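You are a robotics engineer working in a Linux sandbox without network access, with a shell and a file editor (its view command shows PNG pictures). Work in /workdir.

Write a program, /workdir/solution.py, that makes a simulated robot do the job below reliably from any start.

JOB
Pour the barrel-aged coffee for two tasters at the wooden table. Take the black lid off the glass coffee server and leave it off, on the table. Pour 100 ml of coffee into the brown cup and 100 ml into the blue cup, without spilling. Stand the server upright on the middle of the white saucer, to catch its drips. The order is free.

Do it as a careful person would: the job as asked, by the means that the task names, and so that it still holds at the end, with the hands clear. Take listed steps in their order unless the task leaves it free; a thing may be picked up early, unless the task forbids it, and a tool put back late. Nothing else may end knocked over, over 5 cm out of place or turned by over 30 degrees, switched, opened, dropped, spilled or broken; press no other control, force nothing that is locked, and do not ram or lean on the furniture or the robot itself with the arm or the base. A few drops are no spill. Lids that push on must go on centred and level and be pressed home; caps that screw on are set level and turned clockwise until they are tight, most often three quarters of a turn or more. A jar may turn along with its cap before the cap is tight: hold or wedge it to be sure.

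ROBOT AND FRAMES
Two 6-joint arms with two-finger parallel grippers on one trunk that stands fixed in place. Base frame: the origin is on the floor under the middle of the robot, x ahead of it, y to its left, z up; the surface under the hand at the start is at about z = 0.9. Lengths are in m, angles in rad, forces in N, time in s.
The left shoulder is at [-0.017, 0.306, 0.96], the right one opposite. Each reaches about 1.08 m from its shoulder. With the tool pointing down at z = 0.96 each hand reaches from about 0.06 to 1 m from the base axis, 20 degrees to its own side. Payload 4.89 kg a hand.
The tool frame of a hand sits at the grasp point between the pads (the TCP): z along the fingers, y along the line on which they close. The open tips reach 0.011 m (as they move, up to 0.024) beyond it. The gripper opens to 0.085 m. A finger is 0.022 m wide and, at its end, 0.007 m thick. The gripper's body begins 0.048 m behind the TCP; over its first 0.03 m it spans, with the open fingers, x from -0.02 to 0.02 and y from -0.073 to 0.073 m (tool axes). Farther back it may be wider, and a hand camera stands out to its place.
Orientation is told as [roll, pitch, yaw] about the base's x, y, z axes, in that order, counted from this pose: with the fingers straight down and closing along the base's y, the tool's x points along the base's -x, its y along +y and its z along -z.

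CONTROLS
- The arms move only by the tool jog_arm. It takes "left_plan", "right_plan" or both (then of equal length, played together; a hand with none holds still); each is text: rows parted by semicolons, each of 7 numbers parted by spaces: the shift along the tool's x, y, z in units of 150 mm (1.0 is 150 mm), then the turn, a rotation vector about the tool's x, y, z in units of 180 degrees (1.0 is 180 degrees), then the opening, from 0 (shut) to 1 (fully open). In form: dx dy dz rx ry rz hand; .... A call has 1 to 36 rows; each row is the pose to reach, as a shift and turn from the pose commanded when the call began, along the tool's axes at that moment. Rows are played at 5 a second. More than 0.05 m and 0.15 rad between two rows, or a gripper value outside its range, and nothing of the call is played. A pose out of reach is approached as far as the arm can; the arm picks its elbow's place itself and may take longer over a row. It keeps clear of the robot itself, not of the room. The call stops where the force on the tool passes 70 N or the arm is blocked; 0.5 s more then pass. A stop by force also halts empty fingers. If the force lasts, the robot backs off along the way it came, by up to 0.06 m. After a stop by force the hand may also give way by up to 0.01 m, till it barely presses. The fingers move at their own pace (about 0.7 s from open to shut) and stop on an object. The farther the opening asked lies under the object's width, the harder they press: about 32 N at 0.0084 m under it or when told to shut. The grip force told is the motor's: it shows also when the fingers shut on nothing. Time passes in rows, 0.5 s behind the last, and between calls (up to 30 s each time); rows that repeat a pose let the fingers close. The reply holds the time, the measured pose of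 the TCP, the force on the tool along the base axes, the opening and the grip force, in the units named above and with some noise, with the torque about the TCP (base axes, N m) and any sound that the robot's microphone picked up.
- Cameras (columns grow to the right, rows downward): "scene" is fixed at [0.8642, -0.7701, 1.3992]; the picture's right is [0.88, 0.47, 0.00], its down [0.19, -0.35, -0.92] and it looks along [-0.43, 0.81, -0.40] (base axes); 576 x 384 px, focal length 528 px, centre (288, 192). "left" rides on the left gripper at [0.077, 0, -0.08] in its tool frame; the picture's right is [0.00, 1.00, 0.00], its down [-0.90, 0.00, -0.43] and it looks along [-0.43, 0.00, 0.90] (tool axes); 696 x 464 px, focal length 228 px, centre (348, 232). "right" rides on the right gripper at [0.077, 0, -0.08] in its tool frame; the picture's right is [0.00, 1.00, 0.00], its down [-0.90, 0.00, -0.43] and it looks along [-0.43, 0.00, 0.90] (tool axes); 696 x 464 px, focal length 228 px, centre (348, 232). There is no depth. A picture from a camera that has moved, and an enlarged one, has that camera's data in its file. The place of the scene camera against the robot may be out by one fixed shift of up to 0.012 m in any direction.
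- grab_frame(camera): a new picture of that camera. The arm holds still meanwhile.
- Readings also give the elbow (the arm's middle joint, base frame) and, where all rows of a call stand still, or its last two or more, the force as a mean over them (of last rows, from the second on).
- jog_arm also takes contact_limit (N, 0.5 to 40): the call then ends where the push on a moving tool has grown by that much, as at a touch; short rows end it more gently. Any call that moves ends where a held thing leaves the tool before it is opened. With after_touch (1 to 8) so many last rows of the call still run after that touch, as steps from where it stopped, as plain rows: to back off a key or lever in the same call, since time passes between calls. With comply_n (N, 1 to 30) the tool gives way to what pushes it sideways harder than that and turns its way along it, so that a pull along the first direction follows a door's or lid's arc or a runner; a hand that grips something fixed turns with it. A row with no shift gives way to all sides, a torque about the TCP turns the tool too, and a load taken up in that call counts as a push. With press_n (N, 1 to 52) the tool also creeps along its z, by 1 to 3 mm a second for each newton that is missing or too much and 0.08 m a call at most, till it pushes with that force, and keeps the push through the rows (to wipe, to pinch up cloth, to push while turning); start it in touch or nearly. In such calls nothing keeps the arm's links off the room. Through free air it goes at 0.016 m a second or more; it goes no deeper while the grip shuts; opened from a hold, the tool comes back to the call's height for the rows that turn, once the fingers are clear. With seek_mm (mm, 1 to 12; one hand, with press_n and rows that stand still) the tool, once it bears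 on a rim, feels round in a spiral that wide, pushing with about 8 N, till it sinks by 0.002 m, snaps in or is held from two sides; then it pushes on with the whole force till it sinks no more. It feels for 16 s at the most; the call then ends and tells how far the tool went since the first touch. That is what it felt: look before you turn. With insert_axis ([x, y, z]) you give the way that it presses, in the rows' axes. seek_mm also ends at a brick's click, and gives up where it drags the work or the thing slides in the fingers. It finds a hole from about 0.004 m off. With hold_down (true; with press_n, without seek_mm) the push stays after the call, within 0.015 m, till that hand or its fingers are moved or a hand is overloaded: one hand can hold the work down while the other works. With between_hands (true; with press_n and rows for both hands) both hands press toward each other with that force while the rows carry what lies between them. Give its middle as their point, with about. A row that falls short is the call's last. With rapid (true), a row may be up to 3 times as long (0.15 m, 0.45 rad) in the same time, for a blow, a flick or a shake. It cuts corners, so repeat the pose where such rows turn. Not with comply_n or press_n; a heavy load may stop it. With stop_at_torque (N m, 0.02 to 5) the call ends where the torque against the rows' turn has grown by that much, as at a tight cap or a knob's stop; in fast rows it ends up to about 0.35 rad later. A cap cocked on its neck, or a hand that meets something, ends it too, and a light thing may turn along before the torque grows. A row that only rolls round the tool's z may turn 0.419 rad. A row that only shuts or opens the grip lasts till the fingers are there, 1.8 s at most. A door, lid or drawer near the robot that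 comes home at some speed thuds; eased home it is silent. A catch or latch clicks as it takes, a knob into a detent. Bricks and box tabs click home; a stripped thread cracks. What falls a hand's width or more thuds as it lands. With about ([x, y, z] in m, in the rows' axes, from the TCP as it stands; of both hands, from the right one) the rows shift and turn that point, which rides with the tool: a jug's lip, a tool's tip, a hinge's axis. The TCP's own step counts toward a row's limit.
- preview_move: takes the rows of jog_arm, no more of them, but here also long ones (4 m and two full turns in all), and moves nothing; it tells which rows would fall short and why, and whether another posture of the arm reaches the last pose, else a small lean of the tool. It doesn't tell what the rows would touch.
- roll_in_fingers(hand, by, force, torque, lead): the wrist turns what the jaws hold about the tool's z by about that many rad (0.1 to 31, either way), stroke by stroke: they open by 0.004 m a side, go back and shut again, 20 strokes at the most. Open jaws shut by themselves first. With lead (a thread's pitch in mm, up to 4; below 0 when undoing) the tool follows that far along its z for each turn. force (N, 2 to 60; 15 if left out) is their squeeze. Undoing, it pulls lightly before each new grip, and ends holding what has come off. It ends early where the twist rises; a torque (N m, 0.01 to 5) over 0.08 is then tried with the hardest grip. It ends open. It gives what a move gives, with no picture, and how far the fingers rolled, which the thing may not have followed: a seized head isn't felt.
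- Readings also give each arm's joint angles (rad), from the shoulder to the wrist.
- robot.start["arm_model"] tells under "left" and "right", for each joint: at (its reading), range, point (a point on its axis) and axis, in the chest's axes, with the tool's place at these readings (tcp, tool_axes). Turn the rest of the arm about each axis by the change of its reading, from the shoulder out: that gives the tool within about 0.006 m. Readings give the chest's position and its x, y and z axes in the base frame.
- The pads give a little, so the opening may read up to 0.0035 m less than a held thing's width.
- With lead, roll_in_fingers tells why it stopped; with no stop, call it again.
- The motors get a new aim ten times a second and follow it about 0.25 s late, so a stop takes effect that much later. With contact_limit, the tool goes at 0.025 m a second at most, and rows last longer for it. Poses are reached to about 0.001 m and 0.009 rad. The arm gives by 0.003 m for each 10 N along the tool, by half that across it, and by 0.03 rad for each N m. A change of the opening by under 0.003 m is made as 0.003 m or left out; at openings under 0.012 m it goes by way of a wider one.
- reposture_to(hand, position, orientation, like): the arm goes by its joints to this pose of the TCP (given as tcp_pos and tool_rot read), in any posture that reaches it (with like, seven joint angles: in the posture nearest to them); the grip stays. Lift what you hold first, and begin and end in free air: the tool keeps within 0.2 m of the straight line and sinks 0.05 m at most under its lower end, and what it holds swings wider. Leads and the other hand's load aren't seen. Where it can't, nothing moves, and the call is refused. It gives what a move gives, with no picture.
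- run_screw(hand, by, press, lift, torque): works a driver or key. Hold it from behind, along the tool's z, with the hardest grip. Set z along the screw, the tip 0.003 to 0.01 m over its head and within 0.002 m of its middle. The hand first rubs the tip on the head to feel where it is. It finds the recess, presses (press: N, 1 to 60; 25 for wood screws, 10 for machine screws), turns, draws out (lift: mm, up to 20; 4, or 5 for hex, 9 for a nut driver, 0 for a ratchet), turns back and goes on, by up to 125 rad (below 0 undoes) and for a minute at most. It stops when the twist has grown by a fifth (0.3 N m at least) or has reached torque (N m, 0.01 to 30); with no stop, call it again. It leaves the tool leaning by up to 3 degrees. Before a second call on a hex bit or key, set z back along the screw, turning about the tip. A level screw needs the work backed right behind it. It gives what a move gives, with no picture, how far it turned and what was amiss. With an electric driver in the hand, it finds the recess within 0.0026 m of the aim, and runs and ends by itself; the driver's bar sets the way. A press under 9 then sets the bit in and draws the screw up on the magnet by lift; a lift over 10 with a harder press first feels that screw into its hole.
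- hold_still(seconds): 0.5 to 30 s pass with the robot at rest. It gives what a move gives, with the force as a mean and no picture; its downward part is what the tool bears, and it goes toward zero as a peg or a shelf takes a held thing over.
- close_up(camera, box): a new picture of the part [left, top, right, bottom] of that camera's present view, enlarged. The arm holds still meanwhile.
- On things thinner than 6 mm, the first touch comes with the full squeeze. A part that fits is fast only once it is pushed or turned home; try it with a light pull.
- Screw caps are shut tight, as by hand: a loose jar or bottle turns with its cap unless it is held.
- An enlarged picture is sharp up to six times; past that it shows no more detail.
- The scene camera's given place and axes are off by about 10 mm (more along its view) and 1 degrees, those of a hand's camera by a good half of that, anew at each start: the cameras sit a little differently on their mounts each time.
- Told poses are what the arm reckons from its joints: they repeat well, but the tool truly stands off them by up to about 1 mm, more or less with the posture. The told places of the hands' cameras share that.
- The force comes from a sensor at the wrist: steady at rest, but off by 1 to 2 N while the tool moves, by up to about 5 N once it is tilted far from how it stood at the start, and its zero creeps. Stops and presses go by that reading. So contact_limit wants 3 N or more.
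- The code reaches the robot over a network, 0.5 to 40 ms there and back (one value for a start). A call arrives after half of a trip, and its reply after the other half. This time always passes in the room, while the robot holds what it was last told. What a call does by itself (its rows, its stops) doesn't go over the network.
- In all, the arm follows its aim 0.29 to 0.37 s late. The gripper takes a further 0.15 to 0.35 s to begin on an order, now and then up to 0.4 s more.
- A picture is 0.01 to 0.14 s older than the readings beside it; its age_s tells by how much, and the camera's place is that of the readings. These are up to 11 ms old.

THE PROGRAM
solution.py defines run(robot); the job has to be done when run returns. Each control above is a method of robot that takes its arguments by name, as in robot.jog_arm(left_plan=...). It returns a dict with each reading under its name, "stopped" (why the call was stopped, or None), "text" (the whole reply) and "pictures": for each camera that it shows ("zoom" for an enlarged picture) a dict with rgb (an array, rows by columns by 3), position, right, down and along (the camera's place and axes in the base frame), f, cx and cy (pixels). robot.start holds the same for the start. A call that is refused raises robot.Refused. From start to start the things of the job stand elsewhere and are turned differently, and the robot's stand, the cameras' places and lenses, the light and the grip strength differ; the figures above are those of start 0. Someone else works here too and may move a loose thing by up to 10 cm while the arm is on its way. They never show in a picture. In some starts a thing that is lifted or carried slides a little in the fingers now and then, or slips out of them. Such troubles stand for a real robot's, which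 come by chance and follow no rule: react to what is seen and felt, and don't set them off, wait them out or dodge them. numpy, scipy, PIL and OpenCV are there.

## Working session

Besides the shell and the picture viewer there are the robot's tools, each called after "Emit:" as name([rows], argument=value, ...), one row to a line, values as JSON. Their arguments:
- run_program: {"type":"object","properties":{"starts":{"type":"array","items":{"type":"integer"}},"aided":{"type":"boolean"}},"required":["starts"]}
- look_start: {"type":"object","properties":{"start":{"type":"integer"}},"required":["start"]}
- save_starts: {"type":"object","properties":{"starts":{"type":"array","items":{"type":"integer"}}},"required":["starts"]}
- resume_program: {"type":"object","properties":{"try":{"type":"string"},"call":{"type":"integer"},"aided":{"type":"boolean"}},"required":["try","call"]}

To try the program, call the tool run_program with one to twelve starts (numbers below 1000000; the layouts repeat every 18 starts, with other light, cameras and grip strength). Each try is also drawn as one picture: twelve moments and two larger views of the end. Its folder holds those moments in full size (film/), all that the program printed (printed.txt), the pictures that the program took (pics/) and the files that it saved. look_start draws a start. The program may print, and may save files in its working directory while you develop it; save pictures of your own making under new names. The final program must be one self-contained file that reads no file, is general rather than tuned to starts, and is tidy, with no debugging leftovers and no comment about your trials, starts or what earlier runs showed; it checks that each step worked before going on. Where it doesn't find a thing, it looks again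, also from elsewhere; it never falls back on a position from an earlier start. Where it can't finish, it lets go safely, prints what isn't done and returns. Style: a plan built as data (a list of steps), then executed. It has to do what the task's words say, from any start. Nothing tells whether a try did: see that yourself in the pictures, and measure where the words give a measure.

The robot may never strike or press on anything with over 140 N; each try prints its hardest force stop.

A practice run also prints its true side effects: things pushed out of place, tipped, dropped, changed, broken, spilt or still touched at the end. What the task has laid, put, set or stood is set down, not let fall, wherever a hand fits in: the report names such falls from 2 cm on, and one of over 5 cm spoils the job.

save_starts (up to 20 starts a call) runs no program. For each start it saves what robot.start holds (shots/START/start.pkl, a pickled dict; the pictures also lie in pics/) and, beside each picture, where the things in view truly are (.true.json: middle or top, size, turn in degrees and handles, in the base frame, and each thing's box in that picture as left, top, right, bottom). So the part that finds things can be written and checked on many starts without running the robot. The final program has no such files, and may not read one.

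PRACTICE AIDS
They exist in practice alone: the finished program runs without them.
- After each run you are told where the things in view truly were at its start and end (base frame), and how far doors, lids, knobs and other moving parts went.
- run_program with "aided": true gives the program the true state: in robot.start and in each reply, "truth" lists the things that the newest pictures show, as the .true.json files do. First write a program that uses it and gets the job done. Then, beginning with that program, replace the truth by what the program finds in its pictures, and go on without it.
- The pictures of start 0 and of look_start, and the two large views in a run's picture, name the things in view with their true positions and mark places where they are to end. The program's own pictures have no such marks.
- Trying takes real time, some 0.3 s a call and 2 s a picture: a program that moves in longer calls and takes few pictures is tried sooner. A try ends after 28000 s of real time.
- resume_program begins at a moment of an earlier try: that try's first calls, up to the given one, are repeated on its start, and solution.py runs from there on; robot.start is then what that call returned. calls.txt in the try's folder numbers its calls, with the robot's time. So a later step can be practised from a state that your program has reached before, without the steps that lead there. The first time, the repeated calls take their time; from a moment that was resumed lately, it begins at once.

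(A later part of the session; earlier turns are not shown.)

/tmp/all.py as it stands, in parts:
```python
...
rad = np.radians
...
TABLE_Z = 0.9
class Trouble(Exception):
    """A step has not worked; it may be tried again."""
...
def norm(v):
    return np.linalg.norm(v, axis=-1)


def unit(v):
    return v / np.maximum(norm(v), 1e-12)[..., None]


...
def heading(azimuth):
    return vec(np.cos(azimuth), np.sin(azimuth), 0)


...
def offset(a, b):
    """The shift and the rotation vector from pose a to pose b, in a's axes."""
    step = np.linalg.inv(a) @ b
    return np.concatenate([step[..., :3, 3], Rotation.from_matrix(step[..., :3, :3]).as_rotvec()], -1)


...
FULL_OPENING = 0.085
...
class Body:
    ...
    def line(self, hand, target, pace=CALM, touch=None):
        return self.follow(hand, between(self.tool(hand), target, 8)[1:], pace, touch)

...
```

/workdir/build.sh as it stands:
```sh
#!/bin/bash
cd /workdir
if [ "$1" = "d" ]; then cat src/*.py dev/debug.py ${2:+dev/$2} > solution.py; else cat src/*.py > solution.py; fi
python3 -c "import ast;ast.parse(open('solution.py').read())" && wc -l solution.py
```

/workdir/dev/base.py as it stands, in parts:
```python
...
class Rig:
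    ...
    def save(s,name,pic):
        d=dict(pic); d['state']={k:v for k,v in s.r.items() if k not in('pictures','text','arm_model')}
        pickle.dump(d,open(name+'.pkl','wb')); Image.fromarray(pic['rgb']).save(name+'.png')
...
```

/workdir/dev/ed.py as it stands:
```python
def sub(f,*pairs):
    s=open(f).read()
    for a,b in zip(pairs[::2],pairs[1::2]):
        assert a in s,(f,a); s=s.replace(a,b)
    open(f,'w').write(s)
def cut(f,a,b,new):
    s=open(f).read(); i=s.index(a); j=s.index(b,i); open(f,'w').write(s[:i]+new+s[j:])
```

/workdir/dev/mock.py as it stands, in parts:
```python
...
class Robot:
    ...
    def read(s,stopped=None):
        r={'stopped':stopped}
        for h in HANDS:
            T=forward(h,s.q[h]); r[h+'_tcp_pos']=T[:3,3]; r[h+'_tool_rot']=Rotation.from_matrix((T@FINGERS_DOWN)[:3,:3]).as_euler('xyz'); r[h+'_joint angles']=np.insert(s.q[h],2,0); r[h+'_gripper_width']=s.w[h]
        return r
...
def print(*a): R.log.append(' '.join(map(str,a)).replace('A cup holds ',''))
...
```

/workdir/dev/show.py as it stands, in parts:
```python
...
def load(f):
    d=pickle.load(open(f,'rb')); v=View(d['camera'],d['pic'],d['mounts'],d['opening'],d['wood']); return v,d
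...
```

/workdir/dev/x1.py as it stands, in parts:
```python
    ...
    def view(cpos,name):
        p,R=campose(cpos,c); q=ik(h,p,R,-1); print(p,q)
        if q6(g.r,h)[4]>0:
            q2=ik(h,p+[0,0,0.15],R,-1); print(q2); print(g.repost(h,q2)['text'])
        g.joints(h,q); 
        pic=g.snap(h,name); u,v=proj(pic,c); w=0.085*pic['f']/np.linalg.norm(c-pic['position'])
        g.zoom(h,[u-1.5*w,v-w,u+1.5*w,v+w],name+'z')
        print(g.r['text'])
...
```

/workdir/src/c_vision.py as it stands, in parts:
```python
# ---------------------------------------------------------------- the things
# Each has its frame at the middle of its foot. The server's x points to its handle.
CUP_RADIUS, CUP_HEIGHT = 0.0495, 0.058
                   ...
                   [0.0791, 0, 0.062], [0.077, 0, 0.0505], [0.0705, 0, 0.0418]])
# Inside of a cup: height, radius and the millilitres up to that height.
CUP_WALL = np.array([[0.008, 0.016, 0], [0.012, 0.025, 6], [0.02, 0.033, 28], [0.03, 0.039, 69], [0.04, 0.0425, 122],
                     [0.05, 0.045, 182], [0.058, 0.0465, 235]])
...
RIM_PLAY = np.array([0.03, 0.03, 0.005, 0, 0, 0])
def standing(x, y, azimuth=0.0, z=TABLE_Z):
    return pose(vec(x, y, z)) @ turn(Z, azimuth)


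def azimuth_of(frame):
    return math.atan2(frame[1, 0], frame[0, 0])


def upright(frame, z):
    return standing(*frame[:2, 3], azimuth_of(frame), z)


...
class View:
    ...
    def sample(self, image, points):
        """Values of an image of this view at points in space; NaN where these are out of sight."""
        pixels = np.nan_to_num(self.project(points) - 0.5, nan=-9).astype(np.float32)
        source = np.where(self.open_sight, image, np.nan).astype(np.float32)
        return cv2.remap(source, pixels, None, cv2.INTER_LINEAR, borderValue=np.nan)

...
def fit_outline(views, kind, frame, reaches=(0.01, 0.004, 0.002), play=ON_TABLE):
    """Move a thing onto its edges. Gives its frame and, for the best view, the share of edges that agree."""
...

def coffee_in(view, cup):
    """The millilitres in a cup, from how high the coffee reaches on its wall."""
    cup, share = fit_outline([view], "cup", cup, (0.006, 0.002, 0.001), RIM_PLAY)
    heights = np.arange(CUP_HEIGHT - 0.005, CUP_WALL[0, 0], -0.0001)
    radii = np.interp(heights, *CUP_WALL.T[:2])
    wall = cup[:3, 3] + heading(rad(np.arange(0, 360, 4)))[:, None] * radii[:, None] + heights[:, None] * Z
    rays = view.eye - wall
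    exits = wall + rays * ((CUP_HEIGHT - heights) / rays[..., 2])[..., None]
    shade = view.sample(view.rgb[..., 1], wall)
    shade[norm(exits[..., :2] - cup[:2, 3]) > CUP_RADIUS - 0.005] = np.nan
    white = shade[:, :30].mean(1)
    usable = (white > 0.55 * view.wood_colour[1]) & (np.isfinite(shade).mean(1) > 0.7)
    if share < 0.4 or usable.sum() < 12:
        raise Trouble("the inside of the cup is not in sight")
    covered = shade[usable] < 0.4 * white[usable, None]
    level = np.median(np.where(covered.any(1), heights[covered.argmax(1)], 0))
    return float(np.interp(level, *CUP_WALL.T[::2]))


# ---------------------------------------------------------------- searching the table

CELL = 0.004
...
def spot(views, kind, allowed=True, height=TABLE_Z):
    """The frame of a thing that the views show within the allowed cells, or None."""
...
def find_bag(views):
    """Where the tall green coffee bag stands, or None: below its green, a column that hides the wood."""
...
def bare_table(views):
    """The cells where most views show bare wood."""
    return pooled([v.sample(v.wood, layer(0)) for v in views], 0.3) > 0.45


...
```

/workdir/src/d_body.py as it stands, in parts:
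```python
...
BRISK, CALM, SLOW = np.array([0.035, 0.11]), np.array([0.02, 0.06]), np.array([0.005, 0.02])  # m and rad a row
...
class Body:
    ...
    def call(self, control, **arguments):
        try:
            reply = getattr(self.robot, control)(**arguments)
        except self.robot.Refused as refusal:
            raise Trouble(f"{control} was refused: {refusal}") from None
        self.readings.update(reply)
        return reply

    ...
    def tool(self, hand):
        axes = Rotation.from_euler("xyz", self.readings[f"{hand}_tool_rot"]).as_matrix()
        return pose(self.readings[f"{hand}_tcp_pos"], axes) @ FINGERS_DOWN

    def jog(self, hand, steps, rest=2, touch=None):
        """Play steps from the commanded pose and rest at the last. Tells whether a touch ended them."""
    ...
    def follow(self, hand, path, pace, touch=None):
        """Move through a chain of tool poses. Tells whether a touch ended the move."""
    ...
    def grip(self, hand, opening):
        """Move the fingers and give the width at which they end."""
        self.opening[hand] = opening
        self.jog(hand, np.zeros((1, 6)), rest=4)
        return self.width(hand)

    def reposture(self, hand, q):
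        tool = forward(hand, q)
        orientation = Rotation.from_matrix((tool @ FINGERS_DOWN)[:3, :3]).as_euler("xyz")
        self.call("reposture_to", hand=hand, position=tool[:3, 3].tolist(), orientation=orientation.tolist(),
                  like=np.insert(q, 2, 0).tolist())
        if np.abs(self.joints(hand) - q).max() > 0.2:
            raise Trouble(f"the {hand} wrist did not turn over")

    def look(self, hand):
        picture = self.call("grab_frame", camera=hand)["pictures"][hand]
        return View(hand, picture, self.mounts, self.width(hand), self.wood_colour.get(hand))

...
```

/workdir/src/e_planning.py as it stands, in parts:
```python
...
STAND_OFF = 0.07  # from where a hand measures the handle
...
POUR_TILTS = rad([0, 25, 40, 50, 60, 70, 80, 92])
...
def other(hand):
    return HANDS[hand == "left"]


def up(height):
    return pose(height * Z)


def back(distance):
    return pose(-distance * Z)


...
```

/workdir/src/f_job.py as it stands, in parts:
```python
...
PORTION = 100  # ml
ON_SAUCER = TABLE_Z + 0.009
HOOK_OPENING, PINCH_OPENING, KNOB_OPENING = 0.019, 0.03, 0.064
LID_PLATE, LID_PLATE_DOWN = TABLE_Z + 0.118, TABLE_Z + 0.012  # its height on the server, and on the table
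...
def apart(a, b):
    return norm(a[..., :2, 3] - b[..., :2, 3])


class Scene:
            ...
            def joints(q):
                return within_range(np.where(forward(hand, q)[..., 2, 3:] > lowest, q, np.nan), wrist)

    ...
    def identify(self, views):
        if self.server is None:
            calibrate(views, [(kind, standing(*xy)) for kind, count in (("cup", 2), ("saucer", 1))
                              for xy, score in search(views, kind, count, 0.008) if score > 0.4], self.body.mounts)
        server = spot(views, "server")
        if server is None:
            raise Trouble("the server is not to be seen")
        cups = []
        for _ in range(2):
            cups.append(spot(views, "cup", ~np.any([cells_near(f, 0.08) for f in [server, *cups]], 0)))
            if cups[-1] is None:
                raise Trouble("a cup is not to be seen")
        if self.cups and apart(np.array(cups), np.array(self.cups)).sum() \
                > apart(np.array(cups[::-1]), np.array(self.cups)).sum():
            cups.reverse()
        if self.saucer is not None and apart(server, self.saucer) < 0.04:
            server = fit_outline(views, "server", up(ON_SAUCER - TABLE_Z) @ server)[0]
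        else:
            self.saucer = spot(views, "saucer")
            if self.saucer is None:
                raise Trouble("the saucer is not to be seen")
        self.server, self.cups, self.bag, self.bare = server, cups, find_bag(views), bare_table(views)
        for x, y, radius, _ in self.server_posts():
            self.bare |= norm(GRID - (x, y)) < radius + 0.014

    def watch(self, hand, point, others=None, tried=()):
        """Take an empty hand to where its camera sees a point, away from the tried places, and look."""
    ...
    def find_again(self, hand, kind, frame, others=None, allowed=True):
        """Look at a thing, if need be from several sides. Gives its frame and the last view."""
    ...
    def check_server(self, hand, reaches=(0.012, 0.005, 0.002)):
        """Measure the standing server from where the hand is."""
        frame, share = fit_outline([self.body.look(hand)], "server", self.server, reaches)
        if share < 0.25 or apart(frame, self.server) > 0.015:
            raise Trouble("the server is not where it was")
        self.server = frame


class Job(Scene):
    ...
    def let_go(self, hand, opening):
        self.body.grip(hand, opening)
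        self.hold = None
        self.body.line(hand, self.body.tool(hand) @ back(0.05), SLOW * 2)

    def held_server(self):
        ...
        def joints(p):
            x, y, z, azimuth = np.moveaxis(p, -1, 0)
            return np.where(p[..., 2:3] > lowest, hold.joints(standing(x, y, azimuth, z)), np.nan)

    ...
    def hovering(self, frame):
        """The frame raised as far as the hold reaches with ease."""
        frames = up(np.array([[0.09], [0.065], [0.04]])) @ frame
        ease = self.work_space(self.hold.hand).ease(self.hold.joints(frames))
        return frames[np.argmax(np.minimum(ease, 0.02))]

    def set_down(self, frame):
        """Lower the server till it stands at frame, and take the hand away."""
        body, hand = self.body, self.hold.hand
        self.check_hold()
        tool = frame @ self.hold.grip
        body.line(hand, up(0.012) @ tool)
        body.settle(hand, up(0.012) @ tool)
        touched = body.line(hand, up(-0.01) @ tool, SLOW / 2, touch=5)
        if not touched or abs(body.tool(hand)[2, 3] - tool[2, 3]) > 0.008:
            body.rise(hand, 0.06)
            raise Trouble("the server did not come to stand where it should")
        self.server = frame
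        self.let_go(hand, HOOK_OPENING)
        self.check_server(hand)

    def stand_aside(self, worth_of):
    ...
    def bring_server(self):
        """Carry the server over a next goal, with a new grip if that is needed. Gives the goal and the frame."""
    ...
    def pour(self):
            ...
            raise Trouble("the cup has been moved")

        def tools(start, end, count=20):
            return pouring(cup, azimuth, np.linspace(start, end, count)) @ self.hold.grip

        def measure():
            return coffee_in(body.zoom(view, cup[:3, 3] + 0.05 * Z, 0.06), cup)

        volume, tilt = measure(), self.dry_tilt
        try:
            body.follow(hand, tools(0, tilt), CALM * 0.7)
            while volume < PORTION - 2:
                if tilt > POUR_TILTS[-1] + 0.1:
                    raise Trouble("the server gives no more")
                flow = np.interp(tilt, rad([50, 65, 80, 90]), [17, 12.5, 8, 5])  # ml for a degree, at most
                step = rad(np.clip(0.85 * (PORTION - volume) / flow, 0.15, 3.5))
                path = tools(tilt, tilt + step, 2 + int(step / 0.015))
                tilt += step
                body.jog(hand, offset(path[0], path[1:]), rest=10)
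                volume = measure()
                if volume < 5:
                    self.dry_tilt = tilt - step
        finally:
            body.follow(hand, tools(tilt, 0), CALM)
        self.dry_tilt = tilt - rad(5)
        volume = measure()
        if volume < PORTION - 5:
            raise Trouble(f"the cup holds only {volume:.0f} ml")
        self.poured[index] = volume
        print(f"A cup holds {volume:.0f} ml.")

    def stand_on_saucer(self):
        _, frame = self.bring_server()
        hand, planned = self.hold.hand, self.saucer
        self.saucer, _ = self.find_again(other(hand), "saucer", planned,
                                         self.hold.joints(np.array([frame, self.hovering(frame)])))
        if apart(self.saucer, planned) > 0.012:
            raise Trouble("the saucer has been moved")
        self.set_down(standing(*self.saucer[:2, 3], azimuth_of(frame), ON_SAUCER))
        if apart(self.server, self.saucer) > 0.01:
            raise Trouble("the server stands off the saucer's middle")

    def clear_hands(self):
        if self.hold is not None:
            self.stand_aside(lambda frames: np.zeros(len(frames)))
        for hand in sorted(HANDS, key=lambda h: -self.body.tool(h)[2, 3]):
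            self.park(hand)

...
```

View /workdir/dev/o.png

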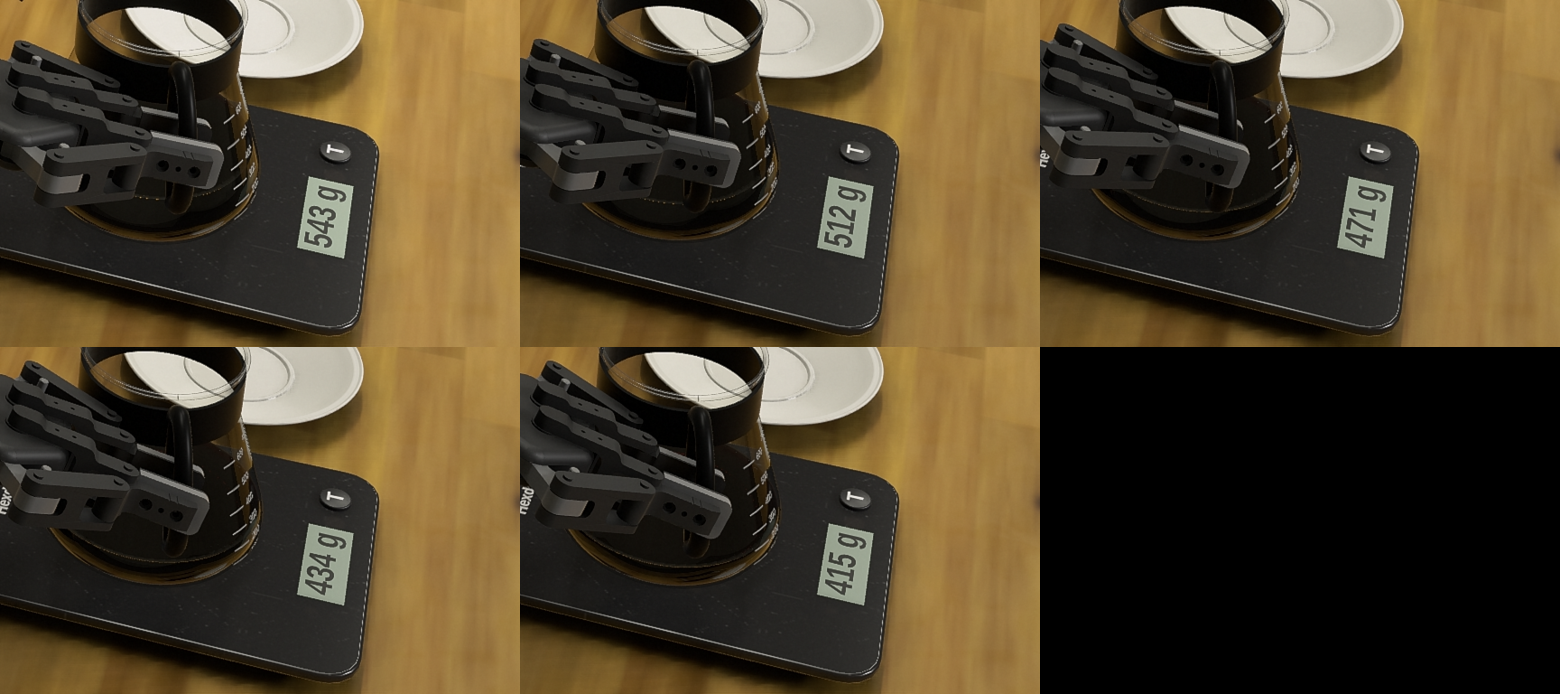

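```bash
cd /workdir; export OMP_NUM_THREADS=1 OPENBLAS_NUM_THREADS=1; cat > dev/wall.py <<'EOF'
exec(open('dev/show.py').read().split("if __name__")[0])
import re
def boundary(view,cup,thr=0.4):
    cup, share = fit_outline([view], "cup", cup, (0.006, 0.002, 0.001), RIM_PLAY)
    heights = np.arange(CUP_HEIGHT - 0.005, CUP_WALL[0, 0], -0.0001)
    radii = np.interp(heights, *CUP_WALL.T[:2])
    wall = cup[:3, 3] + heading(rad(np.arange(0, 360, 4)))[:, None] * radii[:, None] + heights[:, None] * Z
    rays = view.eye - wall
    exits = wall + rays * ((CUP_HEIGHT - heights) / rays[..., 2])[..., None]
    shade = view.sample(view.rgb[..., 1], wall)
    shade[norm(exits[..., :2] - cup[:2, 3]) > CUP_RADIUS - 0.005] = np.nan
    white = shade[:, :30].mean(1)
    usable = (white > 0.55 * view.wood_colour[1]) & (np.isfinite(shade).mean(1) > 0.4)
    covered = shade < thr * white[:, None]
    ok=usable&covered.any(1)
    P=wall[np.arange(90),covered.argmax(1)][ok]
    return cup,P
def fitrh(items):
    def res(p):
        o=[]
        for eye,cup,P in items:
            d=P-eye; Q=eye+d*((cup[2,3]+p[1]-eye[2])/d[:,2])[:,None]
            o.append(norm(Q[:,:2]-cup[:2,3])-p[0])
        return np.concatenate(o)*1000
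    f=least_squares(res,[0.04,0.03],loss='cauchy',f_scale=0.2,x_scale=0.01); return f.x*1000, np.median(np.abs(f.fun))
if __name__=='__main__':
  for f in sys.argv[1:]:
    v,d=load(f); cup,P=boundary(v,d['cup'])
    if len(P)<10: continue
    x,e=fitrh([(v.eye,cup,P)])
    c=v.sample(v.rgb[...,0],(cup[:3,3]+x[1]/1000*Z+0.8*x[0]/1000*unit((cup[:3,3]-v.eye)*[1,1,0]))[None,None])
    print(f[-22:],'n',len(P),'r,h',x,'res %.2f'%e,'cupz %.1f'%((cup[2,3]-0.9)*1000),'ml %.1f'%coffee_in(v,d['cup']),'red %.0f'%c[0,0],'elev %.0f'%np.degrees(np.arcsin(unit(v.eye-cup[:3,3]-0.05*Z)[2])))
EOF
R=runs/016_start12; python3 dev/wall.py $R/v0{73,75,77,79,81,83}_level.pkl $R/v{100,103,111,113,127,129,143,145,159,175,191,207,210,234,236,250,252,266,268,282,298,301,304,307,319,321,325,329,331,333,350,353}_level.pkl
```

```text
start12/v073_level.pkl n 45 r,h [27.27 17.46] res 0.48 cupz -1.0 ml 15.6 red 58 elev 48
start12/v075_level.pkl n 45 r,h [31.81 10.63] res 0.64 cupz -0.9 ml 15.1 red 52 elev 48
start12/v077_level.pkl n 45 r,h [35.19 16.97] res 0.18 cupz -1.0 ml 27.7 red 69 elev 48
start12/v079_level.pkl n 45 r,h [31.17 15.35] res 0.67 cupz -1.0 ml 20.3 red 54 elev 48
start12/v081_level.pkl n 45 r,h [35.98 19.28] res 0.17 cupz -1.0 ml 35.4 red 68 elev 48
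start12/v083_level.pkl n 45 r,h [37.22 12.49] res 0.45 cupz -1.0 ml 26.9 red 46 elev 48
start12/v100_level.pkl n 45 r,h [37.57 11.36] res 0.41 cupz -0.9 ml 25.8 red 48 elev 48
start12/v103_level.pkl n 45 r,h [36.67 14.61] res 0.82 cupz -0.7 ml 27.4 red 67 elev 48
start12/v111_level.pkl n 41 r,h [36.2  19.51] res 0.09 cupz -0.9 ml 38.7 red 53 elev 59
start12/v113_level.pkl n 37 r,h [37.14 20.45] res 0.13 cupz -0.9 ml 43.6 red 51 elev 59
start12/v127_level.pkl n 41 r,h [36.08 16.57] res 0.20 cupz -0.9 ml 32.9 red 43 elev 59
start12/v129_level.pkl n 39 r,h [39.57 25.12] res 0.11 cupz -0.9 ml 62.8 red 55 elev 59
start12/v143_level.pkl n 41 r,h [39.31 22.97] res 0.23 cupz -0.9 ml 55.9 red 38 elev 59
start12/v145_level.pkl n 40 r,h [39.88 26.86] res 0.10 cupz -0.9 ml 65.7 red 53 elev 59
start12/v159_level.pkl n 41 r,h [39.99 23.18] res 0.25 cupz -0.9 ml 59.2 red 36 elev 59
start12/v175_level.pkl n 33 r,h [41.   22.74] res 0.27 cupz -0.9 ml 60.8 red 32 elev 59
start12/v191_level.pkl n 33 r,h [41.21 23.63] res 0.29 cupz -0.9 ml 63.7 red 30 elev 59
start12/v207_level.pkl n 45 r,h [41.32 23.59] res 0.32 cupz -0.9 ml 62.4 red 42 elev 48
start12/v210_level.pkl n 45 r,h [40.75 25.17] res 0.57 cupz -0.5 ml 63.3 red 49 elev 48
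start12/v234_level.pkl n 34 r,h [41.49 24.2 ] res 0.26 cupz -1.1 ml 65.7 red 30 elev 59
start12/v236_level.pkl n 33 r,h [42.4  31.55] res 0.08 cupz -1.1 ml 92.8 red 44 elev 59
start12/v250_level.pkl n 39 r,h [42.45 28.38] res 0.29 cupz -1.1 ml 82.8 red 30 elev 59
start12/v252_level.pkl n 38 r,h [42.46 34.33] res 0.06 cupz -1.1 ml 102.7 red 49 elev 59
start12/v266_level.pkl n 34 r,h [43.19 30.39] res 0.19 cupz -1.0 ml 92.3 red 26 elev 59
start12/v268_level.pkl n 34 r,h [42.81 34.57] res 0.04 cupz -1.1 ml 105.6 red 42 elev 59
start12/v282_level.pkl n 34 r,h [43.4  31.07] res 0.15 cupz -1.1 ml 95.8 red 27 elev 59
start12/v298_level.pkl n 43 r,h [43.46 31.61] res 0.24 cupz -0.7 ml 95.0 red 35 elev 48
start12/v301_level.pkl n 45 r,h [42.3  33.76] res 0.39 cupz 0.2 ml 99.2 red 43 elev 48
start12/v304_level.pkl n 45 r,h [42.23 34.02] res 0.14 cupz 1.6 ml 98.1 red 52 elev 48
start12/v307_level.pkl n 38 r,h [43.09 32.7 ] res 0.30 cupz -0.7 ml 96.3 red 24 elev 47
start12/v319_level.pkl n 38 r,h [43.15 35.87] res 0.11 cupz -0.7 ml 109.3 red 47 elev 48
start12/v321_level.pkl n 38 r,h [43.63 32.95] res 0.23 cupz -0.7 ml 99.7 red 29 elev 48
start12/v325_level.pkl n 38 r,h [44.03 34.75] res 0.20 cupz -0.7 ml 108.2 red 27 elev 48
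start12/v329_level.pkl n 38 r,h [44.06 35.33] res 0.25 cupz -0.8 ml 110.9 red 27 elev 48
start12/v331_level.pkl n 37 r,h [43.79 38.54] res 0.08 cupz -0.7 ml 122.0 red 46 elev 48
start12/v333_level.pkl n 38 r,h [43.41 38.  ] res 0.08 cupz -0.6 ml 117.8 red 33 elev 48
start12/v350_level.pkl n 38 r,h [43.48 37.91] res 0.11 cupz -1.0 ml 117.8 red 37 elev 48
start12/v353_level.pkl n 45 r,h [43.02 38.53] res 0.22 cupz -0.8 ml 118.3 red 43 elev 48
```

```bash
cd /workdir; export OMP_NUM_THREADS=1 OPENBLAS_NUM_THREADS=1; R=runs/016_start12; python3 dev/show.py $R/v{268,282,298,301,304,307,329,333,353}_level.pkl
```

```text
(no output)
```

View /workdir/dev/o.png

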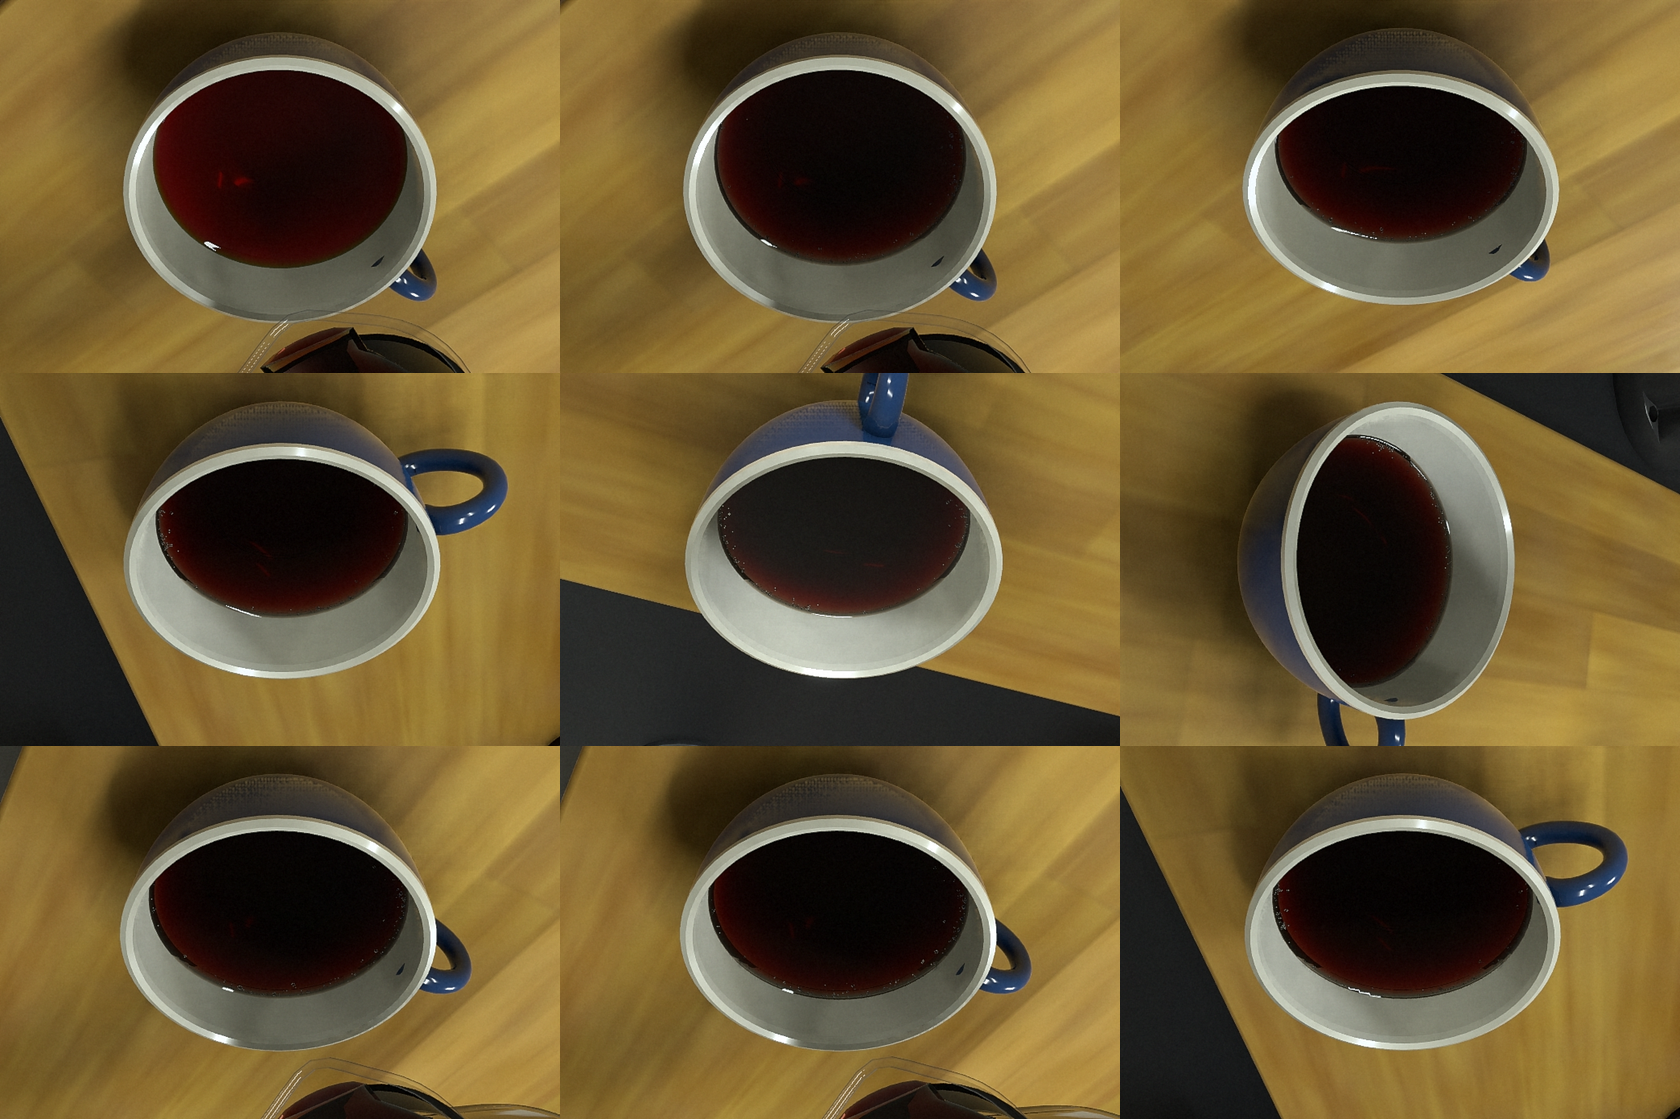

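```bash
cd /workdir; export OMP_NUM_THREADS=1 OPENBLAS_NUM_THREADS=1; cat > dev/wall2.py <<'EOF'
exec(open('dev/show.py').read().split("if __name__")[0])
W=np.array([[0.006,0.022],[0.011,0.031],[0.017,0.0352],[0.02,0.0368],[0.026,0.0399],[0.032,0.0422],[0.038,0.0437],[0.048,0.0452],[0.058,0.046]])
def unwrap(view,cup,ch=1):
    cup, share = fit_outline([view], "cup", cup, (0.006, 0.002, 0.001), RIM_PLAY)
    heights = np.arange(CUP_HEIGHT, 0.02, -0.0001)
    radii = np.interp(heights, *W.T[:2])
    away=np.arctan2(*(cup[:3,3]-view.eye)[1::-1])
    wall = cup[:3, 3] + heading(away+rad(np.arange(-90, 90, 0.5)))[:, None] * radii[:, None] + heights[:, None] * Z
    return np.stack([view.sample(view.rgb[..., c], wall).T for c in range(3)],-1)
ims=[]
for f in sys.argv[1:]:
    v,d=load(f); u=np.nan_to_num(unwrap(v,d['cup'])); im=Image.fromarray((255*(u/255)**0.7).astype(np.uint8)); D=ImageDraw.Draw(im)
    for h in range(22,58,2): D.line([0,(58-h)*10,8 if h%10 else 20,(58-h)*10],fill='cyan')
    D.text((30,360),f[-14:],fill='yellow'); ims.append(im)
M=Image.new('RGB',(364*4,384*3))
for i,im in enumerate(ims): M.paste(im,(i%4*364,i//4*384))
M.save('dev/o.png')
EOF
R=runs/016_start12; python3 dev/wall2.py $R/v{268,282,298,301,304,307,329,331,333,353,191,210}_level.pkl
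```

```text
(no output)
```

View /workdir/dev/o.png

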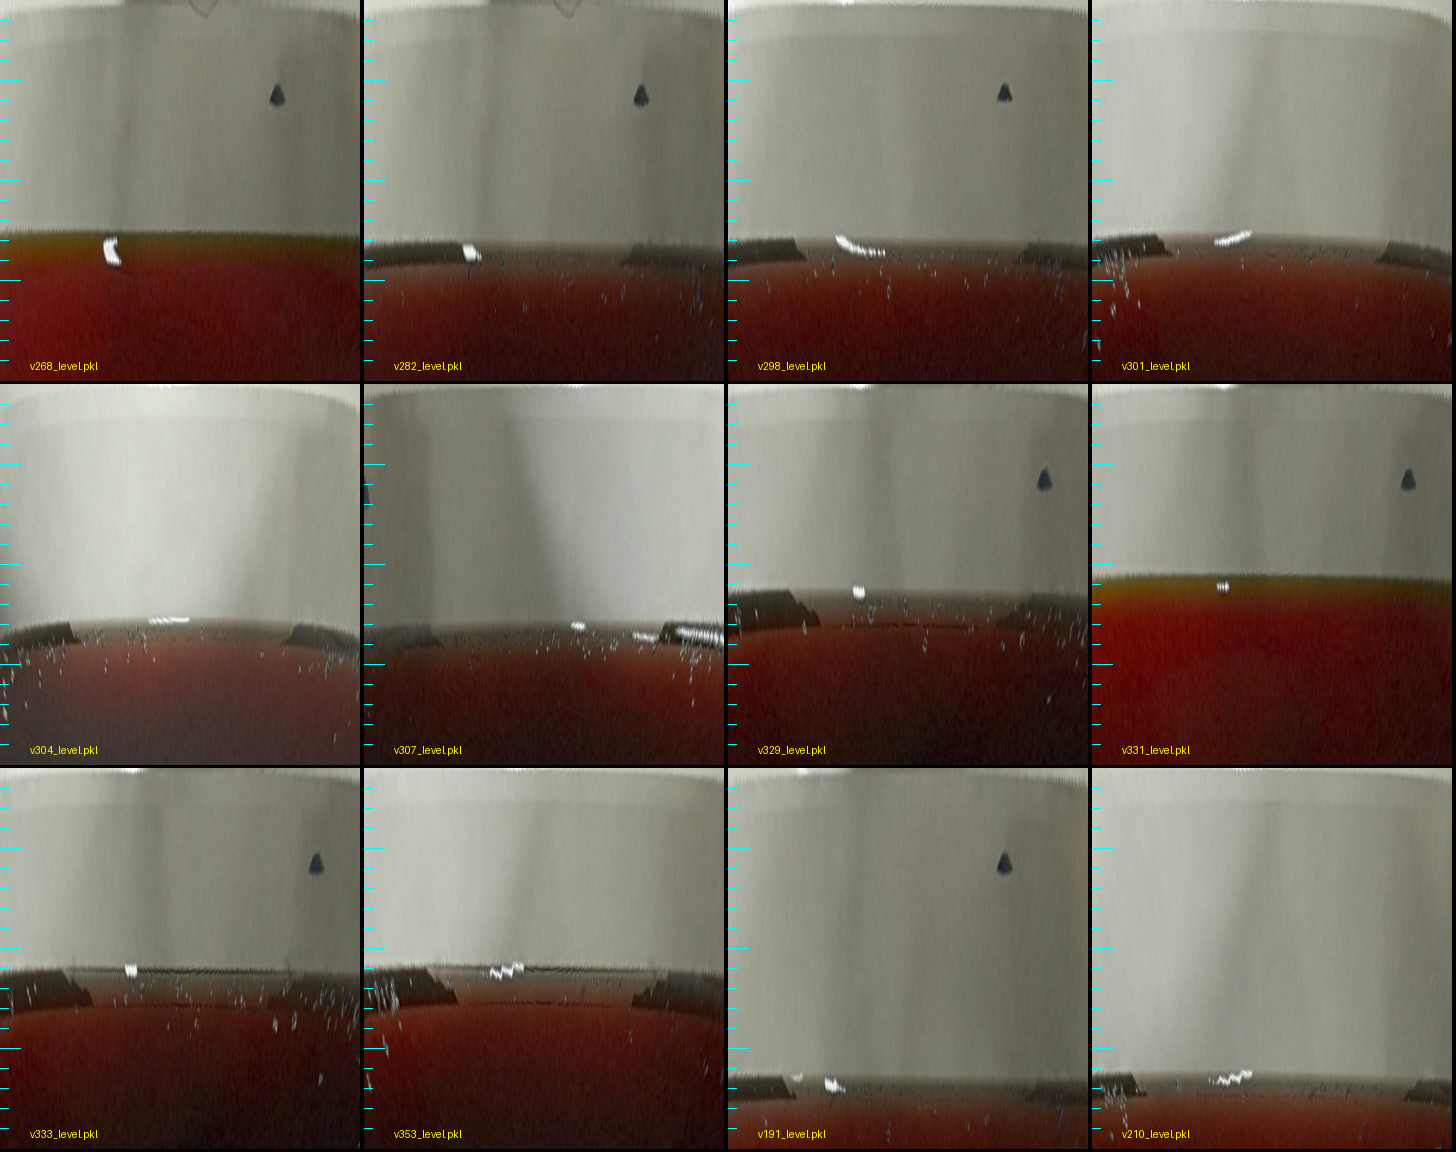

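```bash
cd /workdir; export OMP_NUM_THREADS=1 OPENBLAS_NUM_THREADS=1; cat > /tmp/e.py <<'EOF'
exec(open('dev/ed.py').read())
cut('src/c_vision.py','# Inside of a cup','RIMS =','''# Inside of a cup: height, radius and the millilitres that wet the wall up to there.
CUP_WALL = np.array([[0.006, 0.022, 0], [0.011, 0.031, 6], [0.017, 0.0352, 25], [0.02, 0.0368, 37],
                     [0.026, 0.0399, 65], [0.032, 0.0422, 97], [0.038, 0.0437, 131], [0.053, 0.0457, 225]])
''')
cut('src/c_vision.py','def coffee_in','# ------------------------------------------------'+'---------------- searching','''def coffee_in(view, cup):
    """The millilitres in a cup, from how high the coffee reaches on its far wall."""
    cup, share = fit_outline([view], "cup", cup, (0.006, 0.002, 0.001), RIM_PLAY)
    heights = np.arange(CUP_WALL[-1, 0], CUP_WALL[0, 0], -0.0001)
    radii = np.interp(heights, *CUP_WALL.T[:2])
    away = np.arctan2(*(cup[:3, 3] - view.eye)[1::-1])
    wall = cup[:3, 3] + heading(away + rad(np.arange(-75, 76, 2)))[:, None] * radii[:, None] + heights[:, None] * Z
    shade = view.sample(view.rgb[..., 1], wall)
    white = shade[:, :30].mean(1)
    usable = (white > 0.55 * view.wood_colour[1]) & np.isfinite(shade).all(1)
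    if share < 0.4 or usable.sum() < 15:
        raise Trouble("the inside of the cup is not in sight")
    profile = np.median(shade[usable] / white[usable, None], 0)
    if profile.min() > 0.35:
        return 0.0
    dry = max(np.argmax(profile <= 0.35) - 45, 0)  # on the wall above the meniscus
    level = heights[dry + np.argmax(profile[dry:] < 0.75 * profile[dry])]
    return float(np.interp(level, *CUP_WALL.T[::2]))


''')
EOF
python3 /tmp/e.py; cat > dev/lv.py <<'EOF'
exec(open('dev/show.py').read().split("if __name__")[0])
o=[]
for f in sys.argv[1:]:
    v,d=load(f)
    try: o.append('%s:%.1f'%(f[-13:-10],coffee_in(v,d['cup'])))
    except Trouble as e: o.append('%s:X'%f[-13:-10])
print(' '.join(o))
EOF
python3 dev/lv.py runs/016_start12/v*_level.pkl; python3 dev/lv.py runs/015_start12/v*_level.pkl
```

```text
065:0.0 067:0.0 069:0.0 071:0.0 073:7.9 075:13.3 077:27.0 079:21.5 081:34.6 083:27.8 100:27.4 103:28.6 111:35.0 113:41.2 115:41.2 117:33.4 119:33.4 121:33.4 123:33.4 125:33.8 127:33.4 129:63.1 131:64.5 133:58.9 135:58.9 137:58.5 139:58.5 141:58.5 143:58.5 145:69.3 147:69.8 149:62.7 151:62.7 153:62.7 155:62.7 157:62.7 159:62.7 161:73.0 163:73.5 165:66.1 167:66.1 169:66.1 171:65.5 173:66.1 175:66.1 177:77.3 179:70.3 181:69.8 183:69.8 185:69.8 187:69.8 189:69.8 191:69.8 207:70.3 210:71.4 218:69.8 220:79.9 222:74.1 224:73.0 226:73.0 228:73.0 230:73.0 232:73.0 234:73.0 236:98.7 238:98.1 240:92.2 242:91.7 244:91.7 246:91.7 248:91.7 250:91.7 252:110.0 254:110.0 256:102.7 258:102.1 260:102.7 262:102.7 264:102.7 266:102.7 268:113.4 270:106.6 272:106.1 274:106.1 276:106.1 278:106.1 280:106.1 282:106.1 298:107.8 301:110.6 304:110.0 307:109.5 315:107.8 317:107.8 319:120.8 321:114.0 323:129.9 325:123.6 327:133.5 329:126.5 331:137.3 333:131.0 350:131.0 353:132.3
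053:0.0 056:0.0 058:0.0 060:0.0 062:0.0 064:0.0 066:0.0 068:1.0 070:41.7 072:83.1 074:102.1 076:108.9 078:101.5 085:106.1 088:103.2 090:102.7 092:103.2 094:103.2 096:103.2 098:111.2 100:104.4 106:102.7 109:102.1 111:102.7 113:102.1 115:102.1 117:102.7 119:102.7 121:113.4 123:107.2 130:107.8 133:107.2 135:107.2 137:107.2 139:107.2 141:107.2 143:107.2 145:107.2 147:107.2 149:107.2 151:107.2 153:107.2 155:116.3 157:109.5 164:0.0 167:0.0 169:16.4 171:57.1 173:86.3 175:106.6 177:111.2 179:104.4 185:104.4 189:103.8 191:103.8 193:103.8 195:104.4 197:112.9 199:106.6 205:106.1 209:105.5 211:104.9 213:104.9 215:104.9 217:105.5 219:104.9 221:115.1 223:109.5
```

```bash
cd /workdir; export OMP_NUM_THREADS=1 OPENBLAS_NUM_THREADS=1; cat > /tmp/e.py <<'EOF'
exec(open('dev/ed.py').read())
sub('src/c_vision.py','[0.011, 0.031, 6], [0.017, 0.0352, 25], [0.02, 0.0368, 37],','[0.011, 0.031, 8], [0.017, 0.0352, 27], [0.02, 0.0368, 39],','[0.026, 0.0399, 65], [0.032, 0.0422, 97], [0.038, 0.0437, 131], [0.053, 0.0457, 225]','[0.026, 0.0399, 66], [0.032, 0.0422, 97.5], [0.038, 0.0437, 131], [0.053, 0.0457, 225]',
'np.arange(-75, 76, 2)','np.arange(-60, 61, 2)',
'''    profile = np.median(shade[usable] / white[usable, None], 0)
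''','''    rays = view.eye - wall
    exits = wall + rays * ((CUP_HEIGHT - heights) / rays[..., 2])[..., None]
    hidden = norm(exits[..., :2] - cup[:2, 3]) > CUP_RADIUS - 0.004
    profile = np.ma.median(np.ma.array(shade / white[:, None], mask=hidden)[usable], 0).filled(1)
''')
sub('src/d_body.py','''    def reposture(''','''    def wait(self, seconds):
        self.call("hold_still", seconds=seconds)

    def reposture(''')
cut('src/f_job.py','        volume, tilt = measure(), self.dry_tilt','    def clear_hands','''        volume, tilt = measure(), self.dry_tilt
        try:
            body.follow(hand, tools(0, tilt), CALM * 0.7)
            while volume < PORTION - 2.5:
                if tilt > POUR_TILTS[-1] + 0.1:
                    raise Trouble("the server gives no more")
                step = rad(np.clip(0.85 * (PORTION - volume) / np.interp(tilt, *FLOW), 0.3, 3.5))
                path = tools(tilt, tilt + step, 2 + int(step / 0.015))
                tilt += step
                body.jog(hand, offset(path[0], path[1:]), rest=8)
                before, volume = volume, measure()
                if volume > before + 1.5:
                    body.wait(4.5)  # coffee that still moves stands higher on the wall
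                    volume = measure()
                    self.dry_tilt = tilt - rad(3)
        finally:
            body.follow(hand, tools(tilt, 0), CALM)
        self.poured[index] = volume
        print(f"A cup holds {volume:.0f} ml.")

    def stand_on_saucer(self):
        if self.hold is None and apart(self.server, self.saucer) < CENTRED:
            return
        _, frame = self.bring_server()
        hand, planned = self.hold.hand, self.saucer
        self.saucer, _ = self.find_again(other(hand), "saucer", planned,
                                         self.hold.joints(np.array([frame, self.hovering(frame)])))
        if apart(self.saucer, planned) > 0.012:
            raise Trouble("the saucer has been moved")
        self.set_down(standing(*self.saucer[:2, 3], azimuth_of(frame), ON_SAUCER))
        saucer, share = fit_outline([self.body.look(other(hand))], "saucer", self.saucer)
        if share < 0.25 or apart(self.server, saucer) > CENTRED:
            raise Trouble("the server is not seen on the saucer's middle")

''')
sub('src/f_job.py','''ON_SAUCER = TABLE_Z + 0.009
''','''FLOW = rad([50, 68, 80, 90]), [17, 13.5, 11, 7.5]  # at these tilts, the most ml that a degree gives
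ON_SAUCER, CENTRED = TABLE_Z + 0.009, 0.009
''','''        self.let_go(hand, HOOK_OPENING)
        self.check_server(hand)
''','''        self.let_go(hand, HOOK_OPENING)
        self.check_server(hand)
''','''        self.body.line(hand, self.body.tool(hand) @ back(0.05), SLOW * 2)
''','''        self.body.line(hand, self.body.tool(hand) @ back(STAND_OFF), SLOW * 2)
        self.body.grip(hand, FULL_OPENING)
''','''        if self.saucer is not None and apart(server, self.saucer) < 0.04:
            server = fit_outline(views, "server", up(ON_SAUCER - TABLE_Z) @ server)[0]
        else:
            self.saucer = spot(views, "saucer")
            if self.saucer is None:
                raise Trouble("the saucer is not to be seen")
        self.server, self.cups, self.bag, self.bare = server, cups, find_bag(views), bare_table(views)
''','''        saucer = spot(views, "saucer")
        if saucer is None:
            raise Trouble("the saucer is not to be seen")
        if apart(server, saucer) < 0.04:
            server = fit_outline(views, "server", upright(server, ON_SAUCER))[0]
        self.server, self.cups, self.saucer = server, cups, saucer
        self.bag, self.bare = find_bag(views), bare_table(views)
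''')
EOF
python3 /tmp/e.py; python3 dev/lv.py runs/016_start12/v{065,083,100,103,191,207,210,282,298,301,304,307,333,350}_level.pkl; ./build.sh d
```

```text
065:0.0 083:30.2 100:29.8 103:30.6 191:70.7 207:71.8 210:72.3 282:106.4 298:108.1 301:110.9 304:110.3 307:109.2 333:131.0 350:131.0
1416 solution.py
```

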